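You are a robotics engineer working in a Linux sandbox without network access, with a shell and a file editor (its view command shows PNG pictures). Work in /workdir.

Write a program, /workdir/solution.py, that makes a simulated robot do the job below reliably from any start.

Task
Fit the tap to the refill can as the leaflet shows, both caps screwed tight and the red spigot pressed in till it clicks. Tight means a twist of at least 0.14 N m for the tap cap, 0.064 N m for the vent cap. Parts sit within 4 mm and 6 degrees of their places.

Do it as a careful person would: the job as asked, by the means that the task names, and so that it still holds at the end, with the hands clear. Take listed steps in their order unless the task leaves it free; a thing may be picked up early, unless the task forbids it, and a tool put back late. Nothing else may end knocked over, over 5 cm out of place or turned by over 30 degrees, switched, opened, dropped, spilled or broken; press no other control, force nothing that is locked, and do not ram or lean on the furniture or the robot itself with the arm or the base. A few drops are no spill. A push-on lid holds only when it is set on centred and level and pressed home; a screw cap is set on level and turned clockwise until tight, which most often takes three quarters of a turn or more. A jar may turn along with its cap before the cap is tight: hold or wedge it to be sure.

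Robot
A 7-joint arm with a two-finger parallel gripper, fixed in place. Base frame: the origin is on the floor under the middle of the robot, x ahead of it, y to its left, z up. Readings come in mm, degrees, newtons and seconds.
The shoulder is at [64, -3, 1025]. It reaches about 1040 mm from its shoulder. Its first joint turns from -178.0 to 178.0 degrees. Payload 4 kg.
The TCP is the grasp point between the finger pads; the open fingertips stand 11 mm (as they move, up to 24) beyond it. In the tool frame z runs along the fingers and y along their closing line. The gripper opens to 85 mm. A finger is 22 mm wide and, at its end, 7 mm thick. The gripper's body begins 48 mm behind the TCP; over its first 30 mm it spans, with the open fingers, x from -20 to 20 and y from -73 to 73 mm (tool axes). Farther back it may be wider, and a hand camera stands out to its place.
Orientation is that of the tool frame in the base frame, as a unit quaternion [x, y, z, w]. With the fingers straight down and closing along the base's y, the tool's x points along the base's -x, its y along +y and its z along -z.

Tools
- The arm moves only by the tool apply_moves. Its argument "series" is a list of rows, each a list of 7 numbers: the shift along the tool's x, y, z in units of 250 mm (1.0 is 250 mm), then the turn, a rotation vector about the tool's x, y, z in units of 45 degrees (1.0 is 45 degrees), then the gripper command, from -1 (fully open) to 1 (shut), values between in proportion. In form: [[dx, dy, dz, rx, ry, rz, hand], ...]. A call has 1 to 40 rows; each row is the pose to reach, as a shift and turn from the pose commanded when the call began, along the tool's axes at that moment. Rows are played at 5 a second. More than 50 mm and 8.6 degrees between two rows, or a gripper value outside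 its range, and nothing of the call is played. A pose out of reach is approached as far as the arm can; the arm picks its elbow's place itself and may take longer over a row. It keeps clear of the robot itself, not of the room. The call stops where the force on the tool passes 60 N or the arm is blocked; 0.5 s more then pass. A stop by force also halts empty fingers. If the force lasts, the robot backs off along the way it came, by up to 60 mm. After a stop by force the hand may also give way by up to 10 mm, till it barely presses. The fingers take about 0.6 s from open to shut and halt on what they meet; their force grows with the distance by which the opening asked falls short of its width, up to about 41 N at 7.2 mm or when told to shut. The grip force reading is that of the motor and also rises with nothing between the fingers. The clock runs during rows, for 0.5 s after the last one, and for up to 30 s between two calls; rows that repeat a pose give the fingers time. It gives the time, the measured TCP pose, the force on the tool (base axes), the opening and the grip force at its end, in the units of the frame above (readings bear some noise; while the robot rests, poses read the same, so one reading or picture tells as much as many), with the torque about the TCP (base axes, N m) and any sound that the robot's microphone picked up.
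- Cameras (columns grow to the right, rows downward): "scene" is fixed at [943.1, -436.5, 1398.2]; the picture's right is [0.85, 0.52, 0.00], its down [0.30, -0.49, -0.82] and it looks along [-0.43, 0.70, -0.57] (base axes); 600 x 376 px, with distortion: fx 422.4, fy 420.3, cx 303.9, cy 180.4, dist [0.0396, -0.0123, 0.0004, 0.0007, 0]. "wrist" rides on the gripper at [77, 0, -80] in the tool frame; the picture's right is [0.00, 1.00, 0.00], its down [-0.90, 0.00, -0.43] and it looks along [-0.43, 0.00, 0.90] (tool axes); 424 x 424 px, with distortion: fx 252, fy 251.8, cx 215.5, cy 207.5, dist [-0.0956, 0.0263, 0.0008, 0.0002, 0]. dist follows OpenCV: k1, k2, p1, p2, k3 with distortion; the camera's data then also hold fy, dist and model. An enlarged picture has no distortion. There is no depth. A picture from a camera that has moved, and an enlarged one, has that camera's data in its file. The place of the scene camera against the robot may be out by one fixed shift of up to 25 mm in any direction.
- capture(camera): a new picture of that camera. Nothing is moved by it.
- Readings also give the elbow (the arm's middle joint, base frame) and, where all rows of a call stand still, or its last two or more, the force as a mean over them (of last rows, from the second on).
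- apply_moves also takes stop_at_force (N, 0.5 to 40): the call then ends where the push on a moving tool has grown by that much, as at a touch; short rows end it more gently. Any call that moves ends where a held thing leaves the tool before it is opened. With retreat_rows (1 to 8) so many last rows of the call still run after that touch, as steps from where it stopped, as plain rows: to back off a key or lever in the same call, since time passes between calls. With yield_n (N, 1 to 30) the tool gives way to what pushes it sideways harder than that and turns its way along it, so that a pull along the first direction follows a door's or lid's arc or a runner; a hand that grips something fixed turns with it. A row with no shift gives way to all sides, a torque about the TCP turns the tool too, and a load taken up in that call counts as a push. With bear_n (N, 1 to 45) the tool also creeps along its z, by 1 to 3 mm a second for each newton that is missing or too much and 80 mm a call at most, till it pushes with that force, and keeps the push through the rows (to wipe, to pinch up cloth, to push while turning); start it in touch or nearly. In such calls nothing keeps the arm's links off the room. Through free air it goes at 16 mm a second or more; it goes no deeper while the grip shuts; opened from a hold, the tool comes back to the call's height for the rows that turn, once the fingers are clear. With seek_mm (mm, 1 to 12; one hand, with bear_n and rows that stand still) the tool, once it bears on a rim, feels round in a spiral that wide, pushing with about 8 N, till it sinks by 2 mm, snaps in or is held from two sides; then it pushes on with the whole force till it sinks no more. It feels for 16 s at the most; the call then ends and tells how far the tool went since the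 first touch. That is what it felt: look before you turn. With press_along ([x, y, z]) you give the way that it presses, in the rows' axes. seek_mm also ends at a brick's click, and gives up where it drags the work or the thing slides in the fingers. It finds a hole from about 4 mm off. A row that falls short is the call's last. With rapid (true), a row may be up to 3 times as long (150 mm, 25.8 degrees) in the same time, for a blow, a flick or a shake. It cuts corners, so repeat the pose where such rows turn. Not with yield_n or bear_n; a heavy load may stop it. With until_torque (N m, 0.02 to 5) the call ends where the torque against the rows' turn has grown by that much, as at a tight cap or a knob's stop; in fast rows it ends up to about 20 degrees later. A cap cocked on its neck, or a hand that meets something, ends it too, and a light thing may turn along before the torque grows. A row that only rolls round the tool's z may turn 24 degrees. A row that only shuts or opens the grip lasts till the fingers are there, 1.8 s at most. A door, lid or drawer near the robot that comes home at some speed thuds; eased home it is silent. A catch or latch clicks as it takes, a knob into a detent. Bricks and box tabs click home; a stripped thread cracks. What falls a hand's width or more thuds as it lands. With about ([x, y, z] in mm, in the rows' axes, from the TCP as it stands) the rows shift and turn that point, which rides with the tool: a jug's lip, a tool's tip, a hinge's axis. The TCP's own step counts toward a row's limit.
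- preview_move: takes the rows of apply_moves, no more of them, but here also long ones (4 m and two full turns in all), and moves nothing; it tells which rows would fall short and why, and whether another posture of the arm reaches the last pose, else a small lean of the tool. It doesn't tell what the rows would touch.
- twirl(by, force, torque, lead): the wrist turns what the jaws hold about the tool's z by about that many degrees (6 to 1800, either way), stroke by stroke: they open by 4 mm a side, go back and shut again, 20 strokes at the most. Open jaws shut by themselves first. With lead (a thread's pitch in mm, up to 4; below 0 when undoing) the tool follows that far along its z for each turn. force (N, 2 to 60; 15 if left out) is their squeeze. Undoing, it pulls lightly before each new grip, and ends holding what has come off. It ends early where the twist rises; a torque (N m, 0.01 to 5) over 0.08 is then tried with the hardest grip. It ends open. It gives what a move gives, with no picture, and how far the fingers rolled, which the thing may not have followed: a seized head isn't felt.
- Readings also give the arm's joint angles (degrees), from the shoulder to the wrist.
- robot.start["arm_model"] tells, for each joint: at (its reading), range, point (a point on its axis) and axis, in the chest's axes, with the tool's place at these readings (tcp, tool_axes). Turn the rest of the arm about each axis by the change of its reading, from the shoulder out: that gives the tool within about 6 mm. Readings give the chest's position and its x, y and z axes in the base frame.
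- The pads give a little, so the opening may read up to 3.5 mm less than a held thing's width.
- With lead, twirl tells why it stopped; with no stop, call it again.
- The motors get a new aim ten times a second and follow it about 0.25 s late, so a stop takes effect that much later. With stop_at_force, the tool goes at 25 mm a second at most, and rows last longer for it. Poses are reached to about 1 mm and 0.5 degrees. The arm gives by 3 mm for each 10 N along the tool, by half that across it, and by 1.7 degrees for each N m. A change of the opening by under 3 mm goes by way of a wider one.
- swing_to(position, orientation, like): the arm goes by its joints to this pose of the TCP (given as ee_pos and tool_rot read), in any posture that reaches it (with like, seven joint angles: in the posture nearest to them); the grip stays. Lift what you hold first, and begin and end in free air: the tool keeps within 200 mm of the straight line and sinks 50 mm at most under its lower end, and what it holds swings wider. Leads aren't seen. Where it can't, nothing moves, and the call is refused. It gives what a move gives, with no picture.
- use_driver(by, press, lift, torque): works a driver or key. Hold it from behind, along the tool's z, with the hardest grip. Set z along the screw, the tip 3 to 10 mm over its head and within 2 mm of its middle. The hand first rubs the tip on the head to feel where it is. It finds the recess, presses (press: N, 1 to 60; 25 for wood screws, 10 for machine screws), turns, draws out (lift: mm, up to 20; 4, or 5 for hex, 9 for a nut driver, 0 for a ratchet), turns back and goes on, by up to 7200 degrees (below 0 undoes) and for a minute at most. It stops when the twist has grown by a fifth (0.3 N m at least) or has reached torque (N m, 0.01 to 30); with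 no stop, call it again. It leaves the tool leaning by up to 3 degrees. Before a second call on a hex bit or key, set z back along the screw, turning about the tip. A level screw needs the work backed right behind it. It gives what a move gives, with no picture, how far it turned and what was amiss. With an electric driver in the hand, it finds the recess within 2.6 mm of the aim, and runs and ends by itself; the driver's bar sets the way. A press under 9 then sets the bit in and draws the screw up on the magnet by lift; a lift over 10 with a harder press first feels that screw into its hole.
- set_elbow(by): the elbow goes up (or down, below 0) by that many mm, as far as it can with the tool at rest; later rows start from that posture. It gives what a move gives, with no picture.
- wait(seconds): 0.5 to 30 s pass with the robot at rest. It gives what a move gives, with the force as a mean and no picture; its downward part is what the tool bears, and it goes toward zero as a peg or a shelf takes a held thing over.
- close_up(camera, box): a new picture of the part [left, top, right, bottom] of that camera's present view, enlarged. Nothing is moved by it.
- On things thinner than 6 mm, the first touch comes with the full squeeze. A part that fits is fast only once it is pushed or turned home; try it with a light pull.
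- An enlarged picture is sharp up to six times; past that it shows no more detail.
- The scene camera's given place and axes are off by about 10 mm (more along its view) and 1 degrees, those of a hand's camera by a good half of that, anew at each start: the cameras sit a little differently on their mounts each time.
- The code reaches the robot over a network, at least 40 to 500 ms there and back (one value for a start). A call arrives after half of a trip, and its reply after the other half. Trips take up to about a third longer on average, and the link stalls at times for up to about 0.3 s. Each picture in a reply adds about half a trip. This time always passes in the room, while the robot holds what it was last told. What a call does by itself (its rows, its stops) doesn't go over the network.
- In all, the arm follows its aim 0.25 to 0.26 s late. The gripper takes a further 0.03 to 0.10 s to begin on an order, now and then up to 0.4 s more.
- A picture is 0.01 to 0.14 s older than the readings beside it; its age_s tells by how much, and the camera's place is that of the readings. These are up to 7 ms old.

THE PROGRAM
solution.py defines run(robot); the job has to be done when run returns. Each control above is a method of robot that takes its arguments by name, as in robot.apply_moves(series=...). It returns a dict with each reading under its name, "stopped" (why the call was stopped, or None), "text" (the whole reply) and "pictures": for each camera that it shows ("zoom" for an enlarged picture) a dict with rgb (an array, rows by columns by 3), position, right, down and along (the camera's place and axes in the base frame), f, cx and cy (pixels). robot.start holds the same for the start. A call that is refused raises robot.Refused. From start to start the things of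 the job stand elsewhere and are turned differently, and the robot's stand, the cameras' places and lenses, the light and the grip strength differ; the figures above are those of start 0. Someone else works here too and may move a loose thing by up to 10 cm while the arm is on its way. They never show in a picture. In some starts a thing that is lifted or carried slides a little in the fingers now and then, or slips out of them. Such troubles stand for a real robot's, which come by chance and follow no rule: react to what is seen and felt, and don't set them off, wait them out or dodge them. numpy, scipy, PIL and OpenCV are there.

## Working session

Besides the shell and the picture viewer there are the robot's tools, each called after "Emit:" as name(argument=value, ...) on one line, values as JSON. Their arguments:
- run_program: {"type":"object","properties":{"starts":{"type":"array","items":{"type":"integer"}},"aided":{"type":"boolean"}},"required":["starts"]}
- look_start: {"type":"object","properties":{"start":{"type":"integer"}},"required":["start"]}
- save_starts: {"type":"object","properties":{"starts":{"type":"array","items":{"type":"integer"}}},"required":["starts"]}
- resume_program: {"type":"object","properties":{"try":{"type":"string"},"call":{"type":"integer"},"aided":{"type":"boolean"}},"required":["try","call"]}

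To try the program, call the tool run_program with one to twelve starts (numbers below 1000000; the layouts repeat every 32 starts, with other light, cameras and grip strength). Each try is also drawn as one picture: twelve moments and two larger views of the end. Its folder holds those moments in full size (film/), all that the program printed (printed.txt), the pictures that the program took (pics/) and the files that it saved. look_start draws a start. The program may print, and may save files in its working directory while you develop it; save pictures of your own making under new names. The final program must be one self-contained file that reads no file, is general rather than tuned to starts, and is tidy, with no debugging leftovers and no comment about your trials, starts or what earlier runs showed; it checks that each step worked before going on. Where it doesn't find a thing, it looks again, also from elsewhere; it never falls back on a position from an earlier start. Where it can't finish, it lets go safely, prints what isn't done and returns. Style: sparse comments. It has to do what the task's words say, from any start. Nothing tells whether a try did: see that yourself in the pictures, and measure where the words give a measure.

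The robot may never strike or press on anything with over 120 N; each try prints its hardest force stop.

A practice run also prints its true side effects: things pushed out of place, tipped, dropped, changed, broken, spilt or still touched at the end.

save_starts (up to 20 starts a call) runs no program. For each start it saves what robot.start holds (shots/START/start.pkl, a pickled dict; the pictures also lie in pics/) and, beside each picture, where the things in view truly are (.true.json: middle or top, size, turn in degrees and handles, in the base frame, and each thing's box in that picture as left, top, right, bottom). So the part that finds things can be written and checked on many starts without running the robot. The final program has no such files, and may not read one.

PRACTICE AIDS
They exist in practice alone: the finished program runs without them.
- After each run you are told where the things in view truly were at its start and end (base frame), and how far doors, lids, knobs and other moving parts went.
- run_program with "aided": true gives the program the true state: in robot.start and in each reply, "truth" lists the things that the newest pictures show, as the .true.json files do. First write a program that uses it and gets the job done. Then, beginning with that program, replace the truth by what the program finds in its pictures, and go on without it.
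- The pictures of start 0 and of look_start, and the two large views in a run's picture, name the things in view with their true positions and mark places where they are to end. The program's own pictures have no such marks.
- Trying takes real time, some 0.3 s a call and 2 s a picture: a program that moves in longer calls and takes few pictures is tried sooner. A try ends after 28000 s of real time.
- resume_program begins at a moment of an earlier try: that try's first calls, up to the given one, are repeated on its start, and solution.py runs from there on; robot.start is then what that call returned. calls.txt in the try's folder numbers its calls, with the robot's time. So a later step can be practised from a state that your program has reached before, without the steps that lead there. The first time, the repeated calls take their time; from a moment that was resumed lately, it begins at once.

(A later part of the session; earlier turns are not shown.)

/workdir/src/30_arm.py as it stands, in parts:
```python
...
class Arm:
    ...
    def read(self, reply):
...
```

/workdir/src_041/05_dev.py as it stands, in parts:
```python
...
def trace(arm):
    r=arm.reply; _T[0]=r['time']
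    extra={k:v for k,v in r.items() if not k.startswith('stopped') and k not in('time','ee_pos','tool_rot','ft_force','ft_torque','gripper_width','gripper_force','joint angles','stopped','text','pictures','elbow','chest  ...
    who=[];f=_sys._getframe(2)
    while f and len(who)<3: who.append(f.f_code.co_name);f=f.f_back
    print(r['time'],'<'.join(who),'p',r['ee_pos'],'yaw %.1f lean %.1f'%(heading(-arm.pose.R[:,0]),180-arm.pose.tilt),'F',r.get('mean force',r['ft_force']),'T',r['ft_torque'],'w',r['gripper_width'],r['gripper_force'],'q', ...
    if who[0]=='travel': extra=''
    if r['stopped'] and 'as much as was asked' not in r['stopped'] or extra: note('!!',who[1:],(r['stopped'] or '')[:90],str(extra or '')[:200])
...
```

```bash
cd /workdir; cp -r src src_043; python3 sm.py 43 | cut -c1-900; cat t52.py; python3 t52.py | tail -22
```

```text
043_start27 [742] The tap is fitted. 
   [119]ex stra -0.0,0.4,131.4 t0 | [157]in hand [-1.07 -0.05 -4.95] [-0.42 0.25 -0.85] 0.9 0.84 0.95 44.7 | [163]lowered [ 1.05 -0.41 6.47] 0.5 [-0.5 -0.4 1.1] False | [177]ex seal 0.3,0.5,169.3 t1 | [240]in hand [-0.22 -0.01 0.01] [0.06 1.1 8.42] 0.93 0.81 0.87 55.4 | TURNED 747 T[0.63] regrips 3 | [396]ex tap -0.3,-0.6,152.6 t0 y-7 | [411]rec spigot tilt 80.2 sup 0.89 ov 0.93 | [411]pick spigot 81/12 | [450]gripped 36.8 23.7  | [474]in hand [ 1.33 0.02 -4.89] [-14.24 -0.39 -1.65] 0.99 0.97 0.9 34.1 | [486]lowered [ 0.63 0.08 -4.86] 0.5 [ 0.3 -0.5 0.6] True | [503]ex spig -0.5,-0.6,180.9 t0 y41 | [503]pick spigot 14/14 | [530]lowered [-0.17 -0.1 -4.98] 0.4 [-0.1 0.6 0.4] True | [533] [lower, fit_spigot] row 9: {heard: snap} | [549]ex spig 0.0,-0.1,179.6 t1 y-7 | TURNED 449 T[0.24, 0.19, 0.1, 0.14, 0.06, 0.28, 0.2, 0.22, 0.17] regrips 4 | [742]ex vent 94.9,-0.6,147.5 t0 
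043_start54 [794] The tap is fitted. 
   [78]pick strainer 7/7 | [119]ex stra 0.6,0.1,130.9 t0 | [178]ex seal 0.6,-0.1,168.9 t1 | [231] [follow, carry] row 19: the held thing left the tool | TURNED 731 T[0.42, 0.42] regrips 3 | [446]ex tap 0.1,-0.2,153.0 t0 y20 | [472]hover [-1.87 1.57 0. ] 0.07 0.0 | [484]rec spigot tilt 6.0 sup 0.09 ov 0.0 | [534]pick spigot 7/7 | [570]lowered [ 1.55 0.43 -5.04] 0.8 [-0.4 0.7 0.4] True | [575] [press, fit_spigot] {heard: snap} | [590]ex spig 0.2,-0.2,180.0 t0 y20 | TURNED 465 T[0.29, 0.15, 0.1, 0.05, 0.11, 0.19, 0.22, 0.23, 0.16] regrips 4 | [794]ex vent 94.8,-0.1,147.4 t0 
043_start55 [967] The tap is fitted. 
   [161]pick strainer 36/36 | [196]lowered [-0.58 0.29 5.74] 0.8 [0.4 0.2 0. ] False | [213]ex stra 1.1,-0.2,130.9 t0 | [227]centred 46.1 | [244]ex stra -0.5,-0.2,131.4 t0 | [278]in hand [-0.09 0.34 -0.74] [-5.26 -0.21 0.04] 0.89 0.9 0.98 45.4 | [319]ex seal -2.3,0.6,170.6 t6 | [347]centred 47.4 | [369]ex seal -0.1,0.2,169.7 t1 | TURNED 749 T[0.42, 0.59] regrips 2 | [592]ex tap -0.3,-0.1,152.9 t0 y1 | [621]hover [ 1.17 -3.09 0. ] 0.05 0.0 | [637]rec spigot tilt 158.0 sup 0.09 ov 0.15 | [697]hover [0.32 0.9 0. ] 0.98 0.42 | [728]lowered [ 0.49 0.5 -5.08] 0.9 [ 0.2 -0.1 -0.7] True | [732] [lower, fit_spigot] row 10: {heard: snap} | [753]ex spig 0.7,-1.0,180.1 t1 y-179 | [786]pick vent 7/7 | [933]target [ 6.63 -17.37 0. ] -11.49 0.75 0.83 | TURNED 450 T[0.46, 0.15, 0.24, 0.41] regrips 3 | [967]ex vent 94.7,-0.1,147.9 t1 
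043_start56 [715] The tap is fitted. 
   [117]ex stra -0.5,0.6,131.2 t0 | [147]in hand [-0.47 1.39 -1.75] [-7.93 -2.4 1.14] 0.93 0.92 0.95 46.4 | [167]lowered [-0.33 0.1 5.59] 0.4 [-0.4 0.4 0.3] False | [186]ex seal -0.7,1.2,168.9 t0 | [195] untangle [137.8 39.8 110.9 102.7 -84.1 60.3 -27.5] [ 222.3 571.5 1183.7] | [205] untangled [ 78. 5.1 4.5 101.4 -1. 17.9 -89.1] [ 224.9 571.9 1179.5] | TURNED 751 T[0.04, 0.18, 0.56] regrips 4 | [431]ex tap -0.3,-0.1,152.9 t0 y2 | [446]pick spigot 7/7 | [488]lowered [-0.34 0.52 -5.1 ] 0.5 [ 1.8 1.1 -0.8] True | [491] [lower, fit_spigot] row 10: {heard: snap} | [509]ex spig -0.7,-0.3,180.0 t0 y-178 | TURNED 450 T[0.34, 0.23, 0.31, 0.28, 0.3, 0.42, 0.49, 0.32, 0.26] regrips 4 | [706]ex vent 94.7,0.1,148.0 t1 
043_start57 [711] The tap is fitted. 
   [68]pick strainer 7/7 | [121]ex stra 0.7,1.1,131.3 t0 | [129]centred 47.1 | [142]ex stra -0.3,-0.5,131.1 t0 | [172]in hand [-0.73 -1.3 -1.35] [ 6.65 -1.37 1.14] 1.0 0.92 0.98 46.8 | [192]lowered [ 0.53 -1.12 4.72] 0.3 [ 0.3 -0.9 -0.2] False | [205]ex seal 0.3,-0.4,168.8 t0 | TURNED 748 T[0.31, 0.61] regrips 3 | [422]ex tap -0.5,0.2,152.5 t0 y0 | [480]lowered [ 0.15 -0.32 -3.59] 1.1 [-1. 1.4 0.2] True | [484] [lower, fit_spigot] row 11: {heard: snap} | [500]ex spig -0.3,-0.0,179.9 t0 y180 | TURNED 453 T[0.21, 0.1, 0.35, 0.48, 0.37, 0.23, 0.06, 0.25, 0.38] regrips 5 | [711]ex vent 94.5,0.1,148.0 t1 
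043_start58 [685] The tap is fitted. 
   [5] untangle [126. -9.9 110.4 102.6 30.1 20. 65.8] [ 647.5 97.6 1180.1] | [11] untangled [ 11.7 5.1 2.8 101.6 -2.4 17.5 92.4] [ 647. 97.6 1179.6] | [107]lowered [0.18 0.19 4.28] 0.4 [1.2 0.6 0.7] False | [121]ex stra -0.2,0.5,131.5 t0 | [172]ex seal -0.4,0.9,169.5 t2 | [201]pick tap 21/21 | [229] [follow, carry] row 21: the held thing left the tool{heard: thud} | TURNED 747 T[0.54, 0.64] regrips 2 | [416]ex tap 0.1,0.1,152.6 t0 y-0 | [431]pick spigot 7/7 | [463]lowered [ 0.23 -0.17 -5.55] 0.8 [-0.1 -0.2 0.3] True | [467] [lower, fit_spigot] row 9: {heard: snap} | [484]ex spig 0.3,-0.0,180.0 t0 y180 | TURNED 455 T[0.3, 0.41, 0.39, 0.28, 0.22, 0.15, 0.32, 0.42, 0.32] regrips 4 | [685]ex vent 95.0,-0.2,147.8 t0 
import glob,re
for d in sorted(glob.glob('runs/0[234]*_start*')):
    if int(d[5:8])<29: continue
    try: L=open(d+'/notes.txt').read().split('\n')
    except: continue
    i0=[i for i,l in enumerate(L) if 'pick tap cap' in l]
    i1=[i for i,l in enumerate(L) if 'examine tap cap' in l]
    if not i0 or not i1: continue
    seg=L[i0[-1]:i1[-1]+1]
    R=[re.search(r'rolled (-?\d+) of (\d+) \[(.*?)\] yaw (-?\d+) T (\S+) \[(.*?)\] (\S+)',l) for l in seg];S=[('STOP' in l) for l,r in zip(seg,R) if r];R=[r for r in R if r]
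    if not R: continue
    y0=(int(R[0][4])+int(R[0][1])+180)%360-180
    g=[l for l in seg if 'gripped' in l][0].split()[3]
    stops=[int(r[4]) for r,s in zip(R,S) if s]
    low=[l for l in seg if 'lowered' in l][-1];low=re.search(r'\[([^\]]*)\] (\S+) \[',low[6:])
    ex=re.search(r'\[([^\]]*)\] tilt \S+ yaw (\S+)',seg[-1][6:])
    ring=[l for l in L if 'examine sealing' in l][-1];ring=re.search(r'\[([^\]]*)\] tilt (\S+)',ring[6:])
    tt=[(float(r[5]),round(float(r[3].split()[2]))) for r in R if r[2]=='3']
    print(d[5:],'F',g,'set',y0,'stop@',[720+y0-s for s in stops],'end@',round(720+y0-float(ex[2])),'z',ex[1].split()[2],'ring',ring[1].split()[2],'low',low[1].split()[2],' '.join('%.2f/%d'%t for t in tt[:8]))
038_start129 F 37.0 set 35 stop@ [749] end@ 752 z 152.73 ring 169.04 low -0.17 0.67/152
038_start132 F 26.6 set 33 stop@ [755] end@ 769 z 152.15 ring 169.06 low 0.42 0.20/151 0.22/150 0.31/150 0.52/150 0.64/150
038_start133 F 33.8 set 32 stop@ [746] end@ 752 z 152.83 ring 169.23 low -0.37 0.27/151 0.61/151
038_start139 F 42.8 set 32 stop@ [748] end@ 752 z 152.8 ring 169. low -0.06 0.55/152 0.59/152
038_start140 F 21.7 set 63 stop@ [735] end@ 750 z 151.98 ring 168.97 low 9.13 0.12/151 0.13/151 0.23/151 0.14/149 0.20/148 0.14/146 0.11/144 -0.03/142
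039_start129 F 22.6 set 33 stop@ [748] end@ 752 z 152.65 ring 169.11 low -0.57 0.65/152
039_start130 F 28.6 set 32 stop@ [753] end@ 756 z 152.41 ring 169.24 low 7.86 0.73/151
039_start131 F 24.0 set 32 stop@ [754] end@ 756 z 152.34 ring 168.44 low -0.96 0.58/152
039_start133 F 33.4 set 32 stop@ [751] end@ 752 z 152.86 ring 169.18 low -0.6 0.46/151 0.47/151
039_start139 F 42.4 set 32 stop@ [749] end@ 752 z 152.79 ring 168.5 low 0.3 0.37/153 0.53/153
040_start16 F 34.9 set 33 stop@ [748] end@ 752 z 152.11 ring 168.81 low -0.14 0.40/153 0.36/152
040_start17 F 36.4 set 31 stop@ [748] end@ 751 z 152.59 ring 169.1 low -0.67 0.37/152 0.74/151
040_start18 F 35.6 set 33 stop@ [753] end@ 768 z 152.71 ring 169.6 low -0.62 0.15/151 0.20/151 0.22/151 0.38/151 0.45/151
040_start19 F 29.7 set 32 stop@ [747] end@ 750 z 152.5 ring 168.78 low -0.77 0.56/152
040_start20 F 30.9 set 32 stop@ [749] end@ 752 z 152.45 ring 168.61 low -1.23 0.31/151 0.32/151 0.78/151
040_start21 F 26.1 set 33 stop@ [733] end@ 739 z 152.85 ring 169.09 low -1.55 -0.01/152 0.32/151 0.31/150 0.24/148 -0.07/146 0.05/145 0.56/144 0.78/144
043_start27 F 23.4 set 24 stop@ [748] end@ 751 z 152.56 ring 169.27 low -0.48 0.63/152
043_start54 F 21.4 set 34 stop@ [734] end@ 734 z 152.97 ring 168.95 low -1.67 0.42/150 0.42/147
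043_start55 F 29.0 set 32 stop@ [747] end@ 751 z 152.94 ring 169.66 low -0.5 0.42/153 0.59/152
043_start56 F 33.2 set 33 stop@ [749] end@ 751 z 152.93 ring 168.89 low -0.5 0.18/151 0.56/151
043_start57 F 23.5 set 35 stop@ [752] end@ 755 z 152.53 ring 168.85 low -0.22 0.31/152 0.61/152
043_start58 F 32.5 set 31 stop@ [748] end@ 752 z 152.58 ring 169.53 low -1.25 0.54/152 0.64/151
```

```bash
cd /workdir; for r in 043_start54 040_start21 040_start18 043_start58; do echo == $r; awk '/pick tap cap/{n=NR} {L[NR]=$0} /examine tap cap/{e=NR} END{for(i=n;i<=e;i++) print L[i]}' runs/$r/notes.txt | grep -E 'lowered|rolled|press|in hand|regrip|examine|target' | cut -c1-170; done
```

```text
== 043_start54
[281]   in hand [-0.68 -0.52  1.9 ] [ 0.15  0.77 -0.3 ] 1.0 0.88 0.85 56.7
[293]   in hand [ 0.02  0.08 -0.4 ] [ 0.36  0.43 -0.88] 0.97 0.81 0.76 56.7
[293]   target [ 0.38 -0.03  0.  ] -0.06 0.94 0.92
[298]   lowered [-0.29 -0.35 -1.67] 0.6 [ 0.4 -0.1  0.1] False
[308]   rolled 145 of 145 [  0.23  -0.72 159.39] yaw -111 T 0.03 [-1.6 -0.8  7.8] 56.2 J [  41.6 -136.5] 
[326]   target [ 0.15 -0.17  0.  ] 0.13 0.98 0.94
[326]   regrip lean 0 [0.   0.   1.49] -0.1 1.0 0.91
[348]   rolled 295 of 295 [ -0.1   -0.37 156.17] yaw -46 T 0.03 [-2.9  2.1  7.9] 57.0 J [  51.  -131.1] 
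[363]   target [ 0.14 -0.24  0.  ] -0.08 0.92 0.96
[363]   regrip lean 0 [0.   0.   0.76] 1.1 0.99 0.88
[382]   rolled 225 of 225 [ -0.07  -0.25 153.42] yaw 90 T 0.02 [-1.  -1.5  7.8] 55.7 J [ 43.  -96.2] 
[385]   rolled 36 of 36 [  0.2    0.   152.62] yaw 54 T 0.06 [-3.1 -0.6 11.6] 55.2 J [  51.6 -126.7] 
[385]   target [0.18 0.11 0.  ] -0.01 1.0 0.95
[403]   target [-0.25  0.19  0.  ] 0.1 0.98 0.94
[403]   regrip lean 0 [0.   0.   0.42] -2.8 1.0 0.89
[415]   rolled 31 of 36 [  1.57   1.8  152.42] yaw 20 T -0.05 [ 0.   2.7 -0.2] 54.5 J [ -3.  101.5] STOP
[416]   rolled 2 of 3 [  1.66   1.29 149.93] yaw 18 T 0.42 [-3.7 -1.  13.7] 55.3 J [-2.6 99.7] 
[418]   rolled 3 of 3 [  1.55   0.57 146.72] yaw 15 T 0.42 [-4.3 -2.  15. ] 55.6 J [-1.9 97.1] 
[446] examine tap cap [  0.09  -0.2  152.97] tilt 0.1 yaw 19.8 1.0 0.86
== 040_start21
[277]   in hand [-0.18 -1.07 -0.04] [0.02 0.39 1.47] 0.92 0.84 0.8 56.9
[294]   in hand [-0.63 -0.05  1.7 ] [ 0.01  0.05 -0.99] 0.97 0.91 0.85 56.2
[294]   target [0.17 0.25 0.  ] 0.11 0.84 0.52
[305]   lowered [-0.23  0.08 -1.55] 0.1 [ 0.1 -0.4  0. ] False
[320]   rolled 210 of 210 [ -0.62  -0.91 158.7 ] yaw -177 T -0.01 [-0.9 -0.3  8.6] 56.2 J [  22.  -145.2] 
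[336]   target [0.11 0.84 0.  ] 0.24 0.93 0.73
[336]   regrip lean 0 [0.   0.   1.38] -1.4 0.81 0.84
[359]   rolled 260 of 260 [  0.46   0.36 156.29] yaw -78 T 0.04 [-2.3 -2.9  8.6] 54.9 J [  27.1 -145.1] 
[378]   target [ 0.05 -0.1   0.  ] 0.07 1.0 0.93
[378]   regrip lean 0 [0.   0.   0.23] -1.5 1.0 0.89
[398]   rolled 196 of 196 [ -0.09   1.01 153.72] yaw 85 T -0.0 [-2.1 -3.2  9.1] 56.8 J [  6.1 -39.4] 
[402]   rolled 36 of 36 [  0.19   0.85 153.22] yaw 49 T -0.01 [-2.1 -3.4 12.8] 56.8 J [ 14.  -71.7] 
[402]   target [ 0.21 -0.6   0.  ] -0.44 1.0 0.81
[406]   rolled 30 of 36 [  0.09   0.94 152.01] yaw 20 T 0.02 [-0.2  0.3  0.9] 56.8 J [ 20.5 -98.9] STOP
[407]   rolled 3 of 3 [  0.08   0.82 152.01] yaw 17 T -0.01 [-2.4 -6.2 16.8] 56.8 J [  21.1 -101.4] 
[409]   rolled 2 of 3 [  0.28   0.38 151.21] yaw 15 T 0.32 [-3.3 -6.7 16.4] 56.8 J [  21.5 -103.3] 
[410]   rolled 3 of 3 [  0.38  -0.02 149.52] yaw 11 T 0.31 [-2.9 -5.2 16.5] 56.3 J [  22.1 -106.2] 
[412]   rolled 3 of 3 [  0.41  -0.59 148.42] yaw 8 T 0.24 [-3.6 -5.4 15.7] 56.1 J [  22.8 -108.9] 
[412]   target [0.21 0.55 0.  ] 0.22 0.94 0.89
[414]   rolled 4 of 3 [  0.78  -0.36 146.42] yaw 4 T -0.07 [-2.9 -4.8 16.4] 55.4 J [  23.5 -112.1] 
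[416]   rolled 3 of 3 [  0.76  -0.71 144.52] yaw 2 T 0.05 [-5.2 -4.8 18. ] 54.2 J [  24.1 -114.7] 
[418]   rolled 2 of 3 [  0.12  -1.24 144.21] yaw 0 T 0.56 [-2.9 -2.8 17.7] 54.2 J [  24.6 -116.4] 
[419]   rolled 3 of 3 [ -0.58  -2.23 143.61] yaw -3 T 0.78 [-1.4 -1.7 16.6] 54.2 J [  25.2 -118.9] 
[452] examine tap cap [ -0.24   0.08 152.85] tilt 0.1 yaw 14.0 0.92 0.82
== 040_start18
[279]   in hand [-0.06 -0.54  0.18] [-0.31  0.14 -0.13] 0.98 0.86 0.94 56.7
[301]   in hand [-0.11 -0.03 -0.3 ] [ 0.    0.87 -0.27] 1.0 0.81 0.75 56.7
[301]   target [ 0.5  -0.17  0.  ] -0.07 0.66 0.72
[308]   lowered [ 0.01 -0.16 -0.62] 0.8 [1.4 0.1 0. ] False
[316]   rolled 115 of 115 [  0.18  -0.75 161.24] yaw -82 T -0.01 [-3.3 -2.6  8.3] 56.7 J [  34.3 -141.5] 
[330]   target [-0.49  0.7   0.  ] 0.18 0.9 0.81
[330]   regrip lean 0 [0.   0.   0.24] -0.5 0.98 0.82
[351]   rolled 230 of 230 [ -0.42   0.15 158.18] yaw 48 T 0.01 [-3.7 -2.8  9.3] 55.3 J [  39.6 -141.1] 
[370]   target [0.9  1.04 0.  ] -0.5 0.93 0.92
[370]   regrip lean 0 [ 0.    0.   -0.89] 1.5 0.94 0.86
[391]   rolled 251 of 251 [  0.6   -0.51 153.79] yaw 158 T -0.02 [-2.8 -6.6  8.8] 54.5 J [  32.6 -101.9] 
[394]   rolled 36 of 36 [  0.43  -0.59 153.19] yaw 122 T -0.05 [ 1.  -3.6 11.6] 54.5 J [  39.1 -135.1] 
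[394]   target [-0.16  0.1   0.  ] 0.04 0.96 0.82
[409]   target [ 0.8 -0.   0. ] -0.05 0.92 0.86
[409]   regrip lean 0 [ 0.    0.   -0.17] -1.6 0.99 0.83
[419]   rolled 36 of 36 [  0.14   0.13 152.52] yaw 85 T 0.01 [-2.3 -6.6 12.6] 55.0 J [ 3.5 62. ] 
[419]   target [-0.36 -0.02  0.  ] 0.16 0.97 0.88
[423]   rolled 36 of 36 [  0.25   0.33 152.02] yaw 49 T 0.0 [-3.5 -6.7 12.5] 55.0 J [10.5 29. ] 
[423]   target [ 0.19 -0.34  0.  ] -0.04 0.95 0.93
[427]   rolled 36 of 36 [  0.12   0.34 151.42] yaw 12 T 0.04 [-3.4 -6.7 12.8] 55.0 J [17.6 -4.4] 
[427]   target [ 0.29 -0.28  0.  ] -0.69 0.9 0.85
[430]   rolled 13 of 36 [ -0.31  -0.08 151.32] yaw 0 T -0.12 [-0.7 -0.9  0.2] 54.7 J [ 19.9 -16.5] STOP
[431]   rolled 3 of 3 [ -0.39  -0.04 151.22] yaw -3 T 0.15 [-2.3 -5.4 17.2] 54.7 J [ 20.4 -18.9] 
[432]   rolled 3 of 3 [ -0.4   -0.01 151.22] yaw -6 T 0.2 [-2.9 -7.3 17.7] 54.7 J [ 21.  -21.7] 
[434]   rolled 3 of 3 [ -0.41   0.02 151.12] yaw -8 T 0.22 [-2.8 -6.3 19.6] 54.7 J [ 21.5 -24.1] 
[436]   rolled 3 of 3 [ -0.6   -0.02 151.12] yaw -11 T 0.38 [-1.8 -5.1 17.8] 54.7 J [ 22.1 -26.7] 
[436]   target [0.27 0.55 0.  ] 0.16 0.66 0.76
[438]   rolled 3 of 3 [ -0.89  -0.3  150.82] yaw -14 T 0.45 [-2.9 -4.7 18. ] 54.7 J [ 22.6 -29.4] 
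[472] examine tap cap [ -0.18   0.02 152.71] tilt 0.2 yaw -15.4 1.0 0.81
== 043_start58
[271]   in hand [ 0.29 -0.3   0.42] [ 0.    0.51 -0.86] 0.98 0.84 0.8 56.3
[286]   in hand [0.04 0.05 0.44] [-0.04 -0.66  1.07] 0.96 0.94 0.91 56.3
[286]   target [0.48 0.2  0.  ] 0.06 0.94 0.79
[292]   lowered [ 0.19  0.26 -1.25] 0.8 [ 0.4 -0.5  0.7] False
[308]   rolled 245 of 245 [  0.07  -0.12 158.7 ] yaw 146 T 0.01 [-1.7 -1.8  8.5] 55.8 J [  33.4 -140.9] 
[325]   target [-0.03 -0.24  0.  ] -0.13 0.94 0.94
[325]   regrip lean 0 [0.   0.   0.11] -0.8 0.97 0.9
[348]   rolled 290 of 290 [ -0.22  -0.61 154.91] yaw -144 T 0.01 [-1.5  0.5  7.3] 55.1 J [  39.3 -138. ] 
[362]   target [0.32 0.42 0.  ] 0.09 0.96 0.84
[362]   regrip lean 0 [ 0.    0.   -0.26] -1.0 0.97 0.87
[373]   rolled 61 of 61 [  0.02   0.41 154.04] yaw 154 T -0.01 [-1.1 -1.2  7.5] 55.9 J [-0.1 35.5] 
[376]   rolled 36 of 36 [  0.3    0.15 153.04] yaw 118 T -0.04 [-2.9 -2.8 12.5] 55.9 J [7.6 3. ] 
[376]   target [ 0.45 -0.56  0.  ] -0.21 0.63 0.62
[379]   rolled 36 of 36 [  1.04  -0.15 152.54] yaw 82 T 0.02 [-3.3 -3.1 12.6] 55.9 J [ 15.6 -29.4] 
[379]   target [-0.84  1.31  0.  ] 0.75 0.88 0.82
[382]   rolled 36 of 36 [ -0.56   0.43 152.24] yaw 45 T 0.07 [-2.6 -2.7 10.5] 55.2 J [ 23.4 -62.3] 
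[382]   target [ 0.19 -0.04  0.  ] -1.27 1.0 0.85
[385]   rolled 36 of 36 [ -0.36   0.35 151.74] yaw 11 T 0.06 [-2.9 -2.1 13.8] 55.2 J [ 31.  -94.8] 
[385]   target [ 0.1  -0.77  0.  ] 0.7 1.0 0.9
[387]   rolled 7 of 36 [  0.29  -0.35 151.74] yaw 3 T -0.25 [0.6 0.7 0. ] 54.6 J [  32.4 -101.5] STOP
[388]   rolled 1 of 3 [  0.47  -0.9  151.55] yaw 1 T 0.54 [-3.4 -3.7 17.9] 54.6 J [  32.6 -102.6] 
[389]   rolled 3 of 3 [  1.09  -2.23 151.34] yaw -1 T 0.64 [-1.7 -2.  18.6] 54.6 J [  33.2 -105.4] 
[416] examine tap cap [  0.08   0.12 152.58] tilt 0.1 yaw -0.5 0.98 0.86
```

View /workdir/runs/043_start54/film.png

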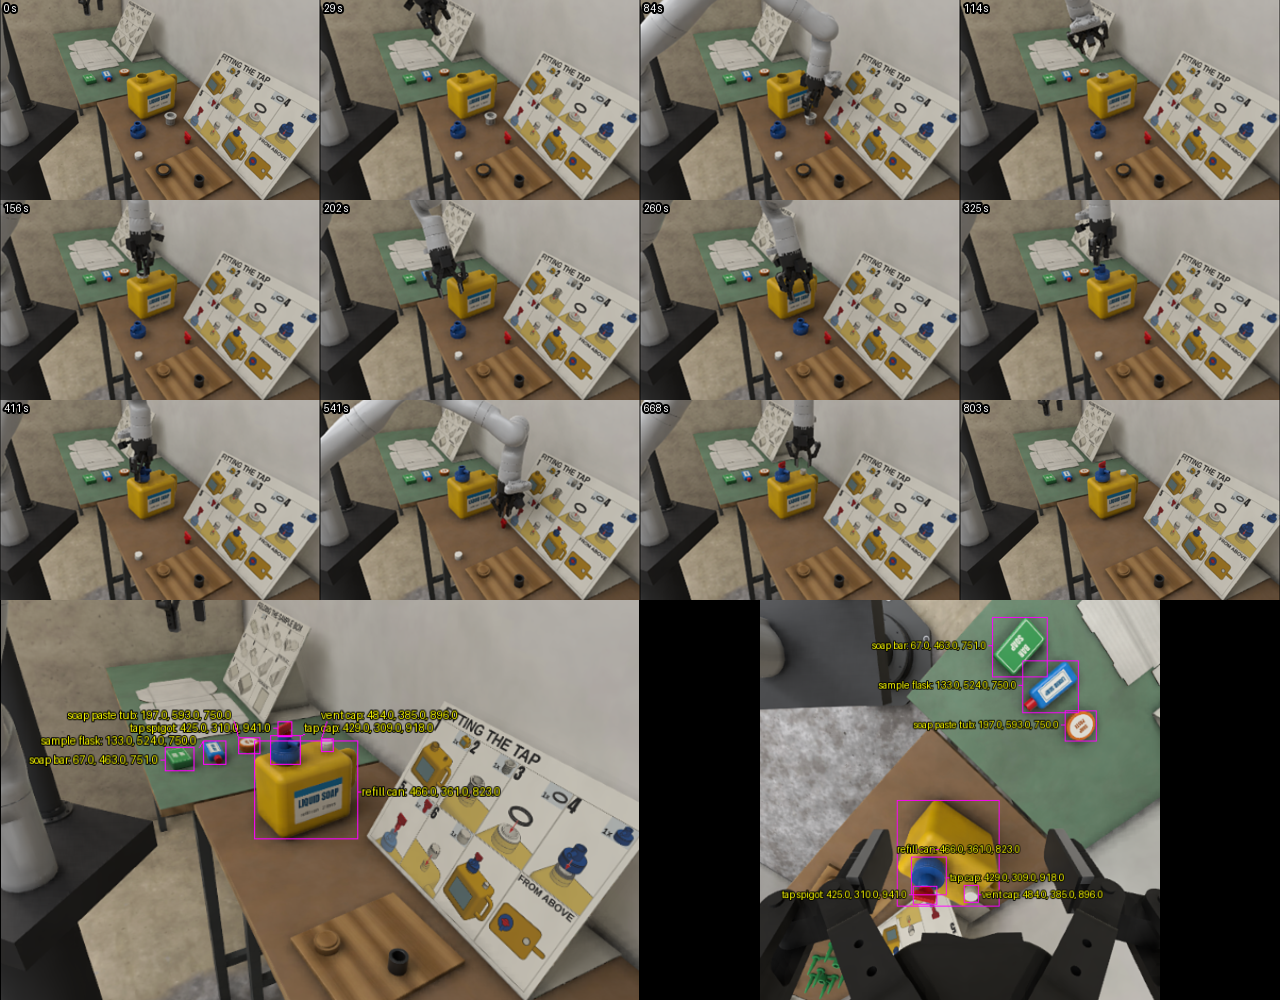

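```bash
cd /workdir; cat > t55.py <<'E'
import glob,re
rows=[]
for d in sorted(glob.glob('runs/0[234]*_start*')):
    if int(d[5:8])<29: continue
    try: L=open(d+'/notes.txt').read().split('\n');T=open(d+'/trace.txt').read().split('\n')
    except: continue
    i0=[i for i,l in enumerate(L) if 'pick tap cap' in l]
    i1=[i for i,l in enumerate(L) if 'examine tap cap' in l]
    if not i0 or not i1: continue
    seg=L[i0[-1]:i1[-1]+1]
    R=[re.search(r'rolled (-?\d+) of (\d+) \[(.*?)\] yaw (-?\d+) T (\S+) \[(.*?)\] (\S+)',l) for l in seg];R=[r for r in R if r]
    if not R: continue
    y0=(int(R[0][4])+int(R[0][1])+180)%360-180
    g=[l for l in seg if 'gripped' in l][0].split()[3]
    lean=seg[0].split()[5]
    low=[l for l in seg if 'lowered' in l][-1];t=float(low[1:low.index(']')]);low=re.search(r'\[([^\]]*)\] (\S+) \[(.*?)\]',low[6:])
    ex=re.search(r'\[([^\]]*)\] tilt \S+ yaw (\S+)',seg[-1][6:])
    rg=[re.search(r'\[([^\]]*)\] (\S+)',l[6:]) for l in seg if 'regrip lean' in l]
    tl=[l for l in T if l and abs(float(l.split()[0])-t)<4.5 and ('lower' in l or 'grip<screw' in l)]
    zs=[(re.search(r' p \[(.*?)\]',l)[1].split(',')[2].strip(),re.search(r' F \[(.*?)\]',l)[1].split(',')[2].strip()) for l in tl]
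    rows.append((round(720+y0-float(ex[2])),d[5:],'F',g,'lean',lean,'zend',ex[1].split()[2],'low',' '.join(low[1].split()),'tilt',low[2],'seek' if any('press 4' in l for l in seg) else '','rg',[(r[1].split()[2],r[2]) for r in rg[:1]],zs[-2:],'R0',R[0][1],R[0][3].split()[2]))
for r in sorted(rows): print(*r)
E
python3 t55.py | tr -d "'()[]" | cut -c1-170
```

```text
731 032_start104 F 43.0 lean 45 zend 152.52 low 0.12 0.01 -0.55 tilt 0.2  rg 0.85, 0.4 928.8, 0.9, 928.8, -0.17 R0 65 162.83
734 032_start67 F 42.0 lean 0 zend 151.87 low 0.72 0.05 0.48 tilt 1.2  rg 0.87, 14.1 929.4, -0.4, 929.9, -0.19 R0 215 159.78
734 043_start54 F 21.4 lean 0 zend 152.97 low -0.29 -0.35 -1.67 tilt 0.6  rg 1.49, -0.1 926.9, 0.1, 926.9, 0.08 R0 145 159.39
735 029_start76 F 23.8 lean 0 zend 153.05 low 0.3 -0.43 0.05 tilt 0.6  rg -0.04, -1.0 928.0, -0.7, 928.0, 0.41 R0 260 159.65
736 036_start99 F 34.6 lean 0 zend 152.69 low -0.1 0.07 -0.76 tilt 0.1  rg 0.77, -1.5 928.0, -2.0, 928.6, -1.24 R0 220 159.32
739 040_start21 F 26.1 lean 0 zend 152.85 low -0.23 0.08 -1.55 tilt 0.1  rg 1.38, -1.4 926.9, 0.0, 926.9, -0.01 R0 210 158.7
747 033_start79 F 30.2 lean 36 zend 152.87 low -0.24 -0.06 -0.7 tilt 0.5  rg 1.65, 6.2 929.3, 0.5, 929.4, 0.24 R0 70 161.53
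750 029_start71 F 23.7 lean 14 zend 152.92 low 0. 0.24 -2.19 tilt 0.3  rg 1.4, 0.4 927.5, 0.1, 927.5, -0.06 R0 10 160.92
750 029_start77 F 22.6 lean 0 zend 153.12 low 0.09 -0.3 -0.05 tilt 0.2  rg 0.17, 1.9 928.6, -0.1, 928.6, -0.17 R0 200 160.45
750 032_start79 F 34.5 lean 36 zend 153.12 low -1.54 1.24 3.87 tilt 0.1 seek rg 1.11, -7.6 947.5, -0.1, 933.1, 0.9 R0 75 162.58
750 038_start140 F 21.7 lean 72 zend 151.98 low -1.55 -0.58 9.13 tilt 0.9 seek rg -1.23, 30.6 938.7, 0.2, 929.8, -0.1 R0 260 159.45
750 040_start19 F 29.7 lean 0 zend 152.5 low 0.31 0.57 -0.77 tilt 0.2  rg 0.25, 0.1 928.1, -0.6, 928.1, -0.14 R0 225 159.28
751 029_start73 F 24.6 lean 0 zend 152.95 low -0.14 -0.39 -1.01 tilt 0.8  rg -0.05, -0.1 926.5, 0.6, 926.5, 0.02 R0 175 159.69
751 029_start75 F 31.9 lean 21 zend 152.45 low 0.58 0.83 3.37 tilt 0.4 seek rg -0.39, 0.9 949.1, 0.1, 933.7, -0.3 R0 295 158.87
751 036_start108 F 22.1 lean 0 zend 152.53 low 0.63 0.58 -1.04 tilt 0.6  rg -0.07, 0.1 927.5, 0.3, 927.5, -0.16 R0 250 158.74
751 040_start17 F 36.4 lean 0 zend 152.59 low -0.35 0.72 -0.67 tilt 0.7  rg -0.39, 2.1 928.0, 0.3, 928.0, 0.43 R0 110 160.98
751 043_start27 F 23.4 lean 0 zend 152.56 low -0.06 0.07 -0.48 tilt 1.2  rg 0.13, -0.4 927.4, -0.2, 927.4, -0.58 R0 190 159.88
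751 043_start55 F 29.0 lean 0 zend 152.94 low -0.26 -0.03 -0.5 tilt 0.9  rg -0.49, 0.3 927.2, 0.3, 927.2, 0.07 R0 245 159.35
751 043_start56 F 33.2 lean 0 zend 152.93 low 0.26 0.54 -0.5 tilt 1.2  rg -0.6, 0.7 927.4, -0.4, 927.4, 0.02 R0 15 162.55
752 029_start70 F 32.0 lean 7 zend 152.69 low -0.17 -0.47 0.06 tilt 0.0  rg -0.05, 0.6 929.0, 0.4, 929.1, 0.65 R0 70 162.36
752 032_start68 F 40.0 lean 0 zend 153.04 low 0.07 0.38 -0.6 tilt 0.8  rg 0.26, 1.3 926.9, -0.3, 926.9, -0.01 R0 200 159.9
752 033_start65 F 24.2 lean 0 zend 152.93 low 0.23 0.17 -0.15 tilt 0.3  rg 0.44, 1.1 927.2, 0.2, 927.3, 0.42 R0 60 162.03
752 033_start66 F 33.8 lean 0 zend 152.59 low 0.14 0.15 -1.34 tilt 0.1  rg -0.18, 0.1 927.3, -1.5, 927.3, -0.63 R0 150 160.04
752 033_start72 F 21.0 lean 21 zend 152.62 low -0.16 -0.21 -1.03 tilt 0.8  rg 1.57, 3.7 929.5, 0.2, 929.5, 0.05 R0 65 160.65
752 034_start105 F 23.6 lean 0 zend 151.95 low -0.49 -0.58 -0.67 tilt 0.5  rg -0.34, 1.1 927.5, -0.1, 927.6, -0.24 R0 165 160.41
752 036_start100 F 34.7 lean 0 zend 152.45 low -0.38 0.02 -0.57 tilt 1.0  rg -0.21, 0.3 925.5, 0.3, 925.5, 0.38 R0 100 161.11
752 036_start97 F 18.3 lean 7 zend 152.65 low -0.2 -0.18 -0.08 tilt 0.2  rg 0.02, 0.1 929.4, -0.3, 929.4, 0.19 R0 270 159.3
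752 037_start106 F 17.8 lean 0 zend 152.62 low 0.52 0.4 -0.02 tilt 0.7  rg -0.22, 0.8 927.1, -0.6, 927.1, 0.57 R0 190 160.53
752 037_start109 F 38.7 lean 0 zend 152.28 low 0.44 0.48 -0.4 tilt 0.3  rg -0.27, 1.7 928.6, -0.1, 928.6, 0.4 R0 200 159.85
752 037_start111 F 30.0 lean 28 zend 152.75 low 0.34 -0.06 -0.21 tilt 0.5  rg 1.12, 0.9 929.8, 0.1, 929.8, -0.77 R0 75 161.79
752 037_start136 F 34.6 lean 14 zend 152.33 low -0.19 0.52 -0.97 tilt 1.1  rg 0.26, 0.8 929.1, 1.3, 929.1, 0.21 R0 60 161.3
752 038_start129 F 37.0 lean 81 zend 152.73 low -0.2 0.09 -0.17 tilt 0.2  rg -0.29, -0.2 920.2, 1.3, 920.2, 0.49 R0 295 158.19
752 038_start133 F 33.8 lean 21 zend 152.83 low -0.25 -0.28 -0.37 tilt 0.4  rg 0.21, 0.2 929.0, 0.7, 929.0, 0.53 R0 75 161.79
752 038_start139 F 42.8 lean 21 zend 152.8 low 0.02 0.22 -0.06 tilt 0.4  rg -0.35, -0.1 929.9, 0.1, 929.9, 0.0 R0 15 162.89
752 039_start129 F 22.6 lean 0 zend 152.65 low -0.44 -0.31 -0.57 tilt 0.2  rg -0.04, 0.9 927.5, 1.3, 927.6, 0.4 R0 95 161.48
752 039_start133 F 33.4 lean 7 zend 152.86 low -0.17 0.32 -0.6 tilt 0.1  rg -0.17, 0.3 928.4, -0.2, 928.4, -0.24 R0 80 161.54
752 039_start139 F 42.4 lean 21 zend 152.79 low -0.18 -0.07 0.3 tilt 0.1  rg -0.44, 0.1 931.0, -0.5, 931.0, -0.06 R0 10 163.25
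752 040_start16 F 34.9 lean 0 zend 152.11 low -0.1 -0.13 -0.14 tilt 0.3  rg 0.03, -1.0 927.2, -0.6, 927.2, 0.0 R0 155 161.
752 040_start20 F 30.9 lean 0 zend 152.45 low 1.13 -0.45 -1.23 tilt 0.7  rg 1.13, 0.2 929.1, 2.2, 929.1, 2.79 R0 85 160.82
752 043_start58 F 32.5 lean 0 zend 152.58 low 0.19 0.26 -1.25 tilt 0.8  rg 0.11, -0.8 928.2, 0.7, 928.2, 0.16 R0 245 158.7
753 034_start110 F 28.9 lean 7 zend 152.97 low -0.25 -0.6 -0.47 tilt 0.2  rg -0., 1.0 928.6, 0.7, 928.6, 0.21 R0 295 158.51
753 034_start98 F 25.1 lean 54 zend 152.84 low 0.06 -0.33 -0.43 tilt 0.1  rg -0.06, 0.5 926.8, 0.9, 926.8, 0.38 R0 235 159.61
753 036_start101 F 41.6 lean 21 zend 152.71 low 0.44 -0.15 -0.44 tilt 0.2  rg 0.13, -0.3 929.4, 0.1, 929.4, -0.24 R0 70 161.94
754 037_start134 F 29.3 lean 7 zend 152.98 low 0.16 1.34 2.05 tilt 0.0  rg -0.55, 0.7 931.5, -0.3, 931.5, 0.11 R0 65 161.7
755 043_start57 F 23.5 lean 0 zend 152.53 low 0.2 0.81 -0.22 tilt 0.9  rg 0.31, -4.1 928.3, 0.2, 928.4, 0.03 R0 140 160.82
756 039_start130 F 28.6 lean 0 zend 152.41 low 0.25 0.25 7.86 tilt 1.2 seek rg -0.34, 0.4 945.6, -0.4, 935.8, 1.0 R0 185 159.
756 039_start131 F 24.0 lean 0 zend 152.34 low 0.17 -0.14 -0.96 tilt 0.2  rg 0.38, -5.8 927.5, -0.1, 927.6, -0.13 R0 225 159.79
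760 036_start107 F 30.2 lean 21 zend 152.12 low -0.39 -0.24 -0.31 tilt 0.1  rg 0.3, -8.1 928.9, 0.8, 928.9, 0.09 R0 35 162.27
766 033_start64 F 32.9 lean 14 zend 152.34 low -0.93 -1.73 3.47 tilt 0.7 seek rg 0.72, 1.8 947.6, -0.3, 934.0, 0.0 R0 20 162.78
766 034_start96 F 17.9 lean 14 zend 152.4 low 0.87 0.58 -0.36 tilt 0.0  rg -0.43, 4.4 929.8, 2.7, 929.8, 3.22 R0 145 160.61
768 037_start135 F 27.2 lean 45 zend 152.29 low -0.07 -0.15 -0.21 tilt 0.1  rg 2.22, 8.2 929.6, 0.6, 929.6, 0.58 R0 44 162.23
768 040_start18 F 35.6 lean 0 zend 152.71 low 0.01 -0.16 -0.62 tilt 0.8  rg 0.24, -0.5 926.7, 0.0, 926.8, 0.06 R0 115 161.24
769 034_start103 F 34.8 lean 28 zend 152.02 low -0.23 0.05 -0.26 tilt 1.0  rg 0.03, 0.1 930.6, 0.7, 930.6, 0.41 R0 125 161.19
769 038_start132 F 26.6 lean 81 zend 152.15 low 0.5 0.31 0.42 tilt 0.1  rg -1.21, 0.5 924.2, 0.3, 924.2, -0.01 R0 290 158.64
788 032_start64 F 29.3 lean 0 zend 152.18 low 0.05 0.48 -0.81 tilt 0.9  rg -0.39, -13.6 927.3, 1.0, 927.3, -0.28 R0 95 161.2
```

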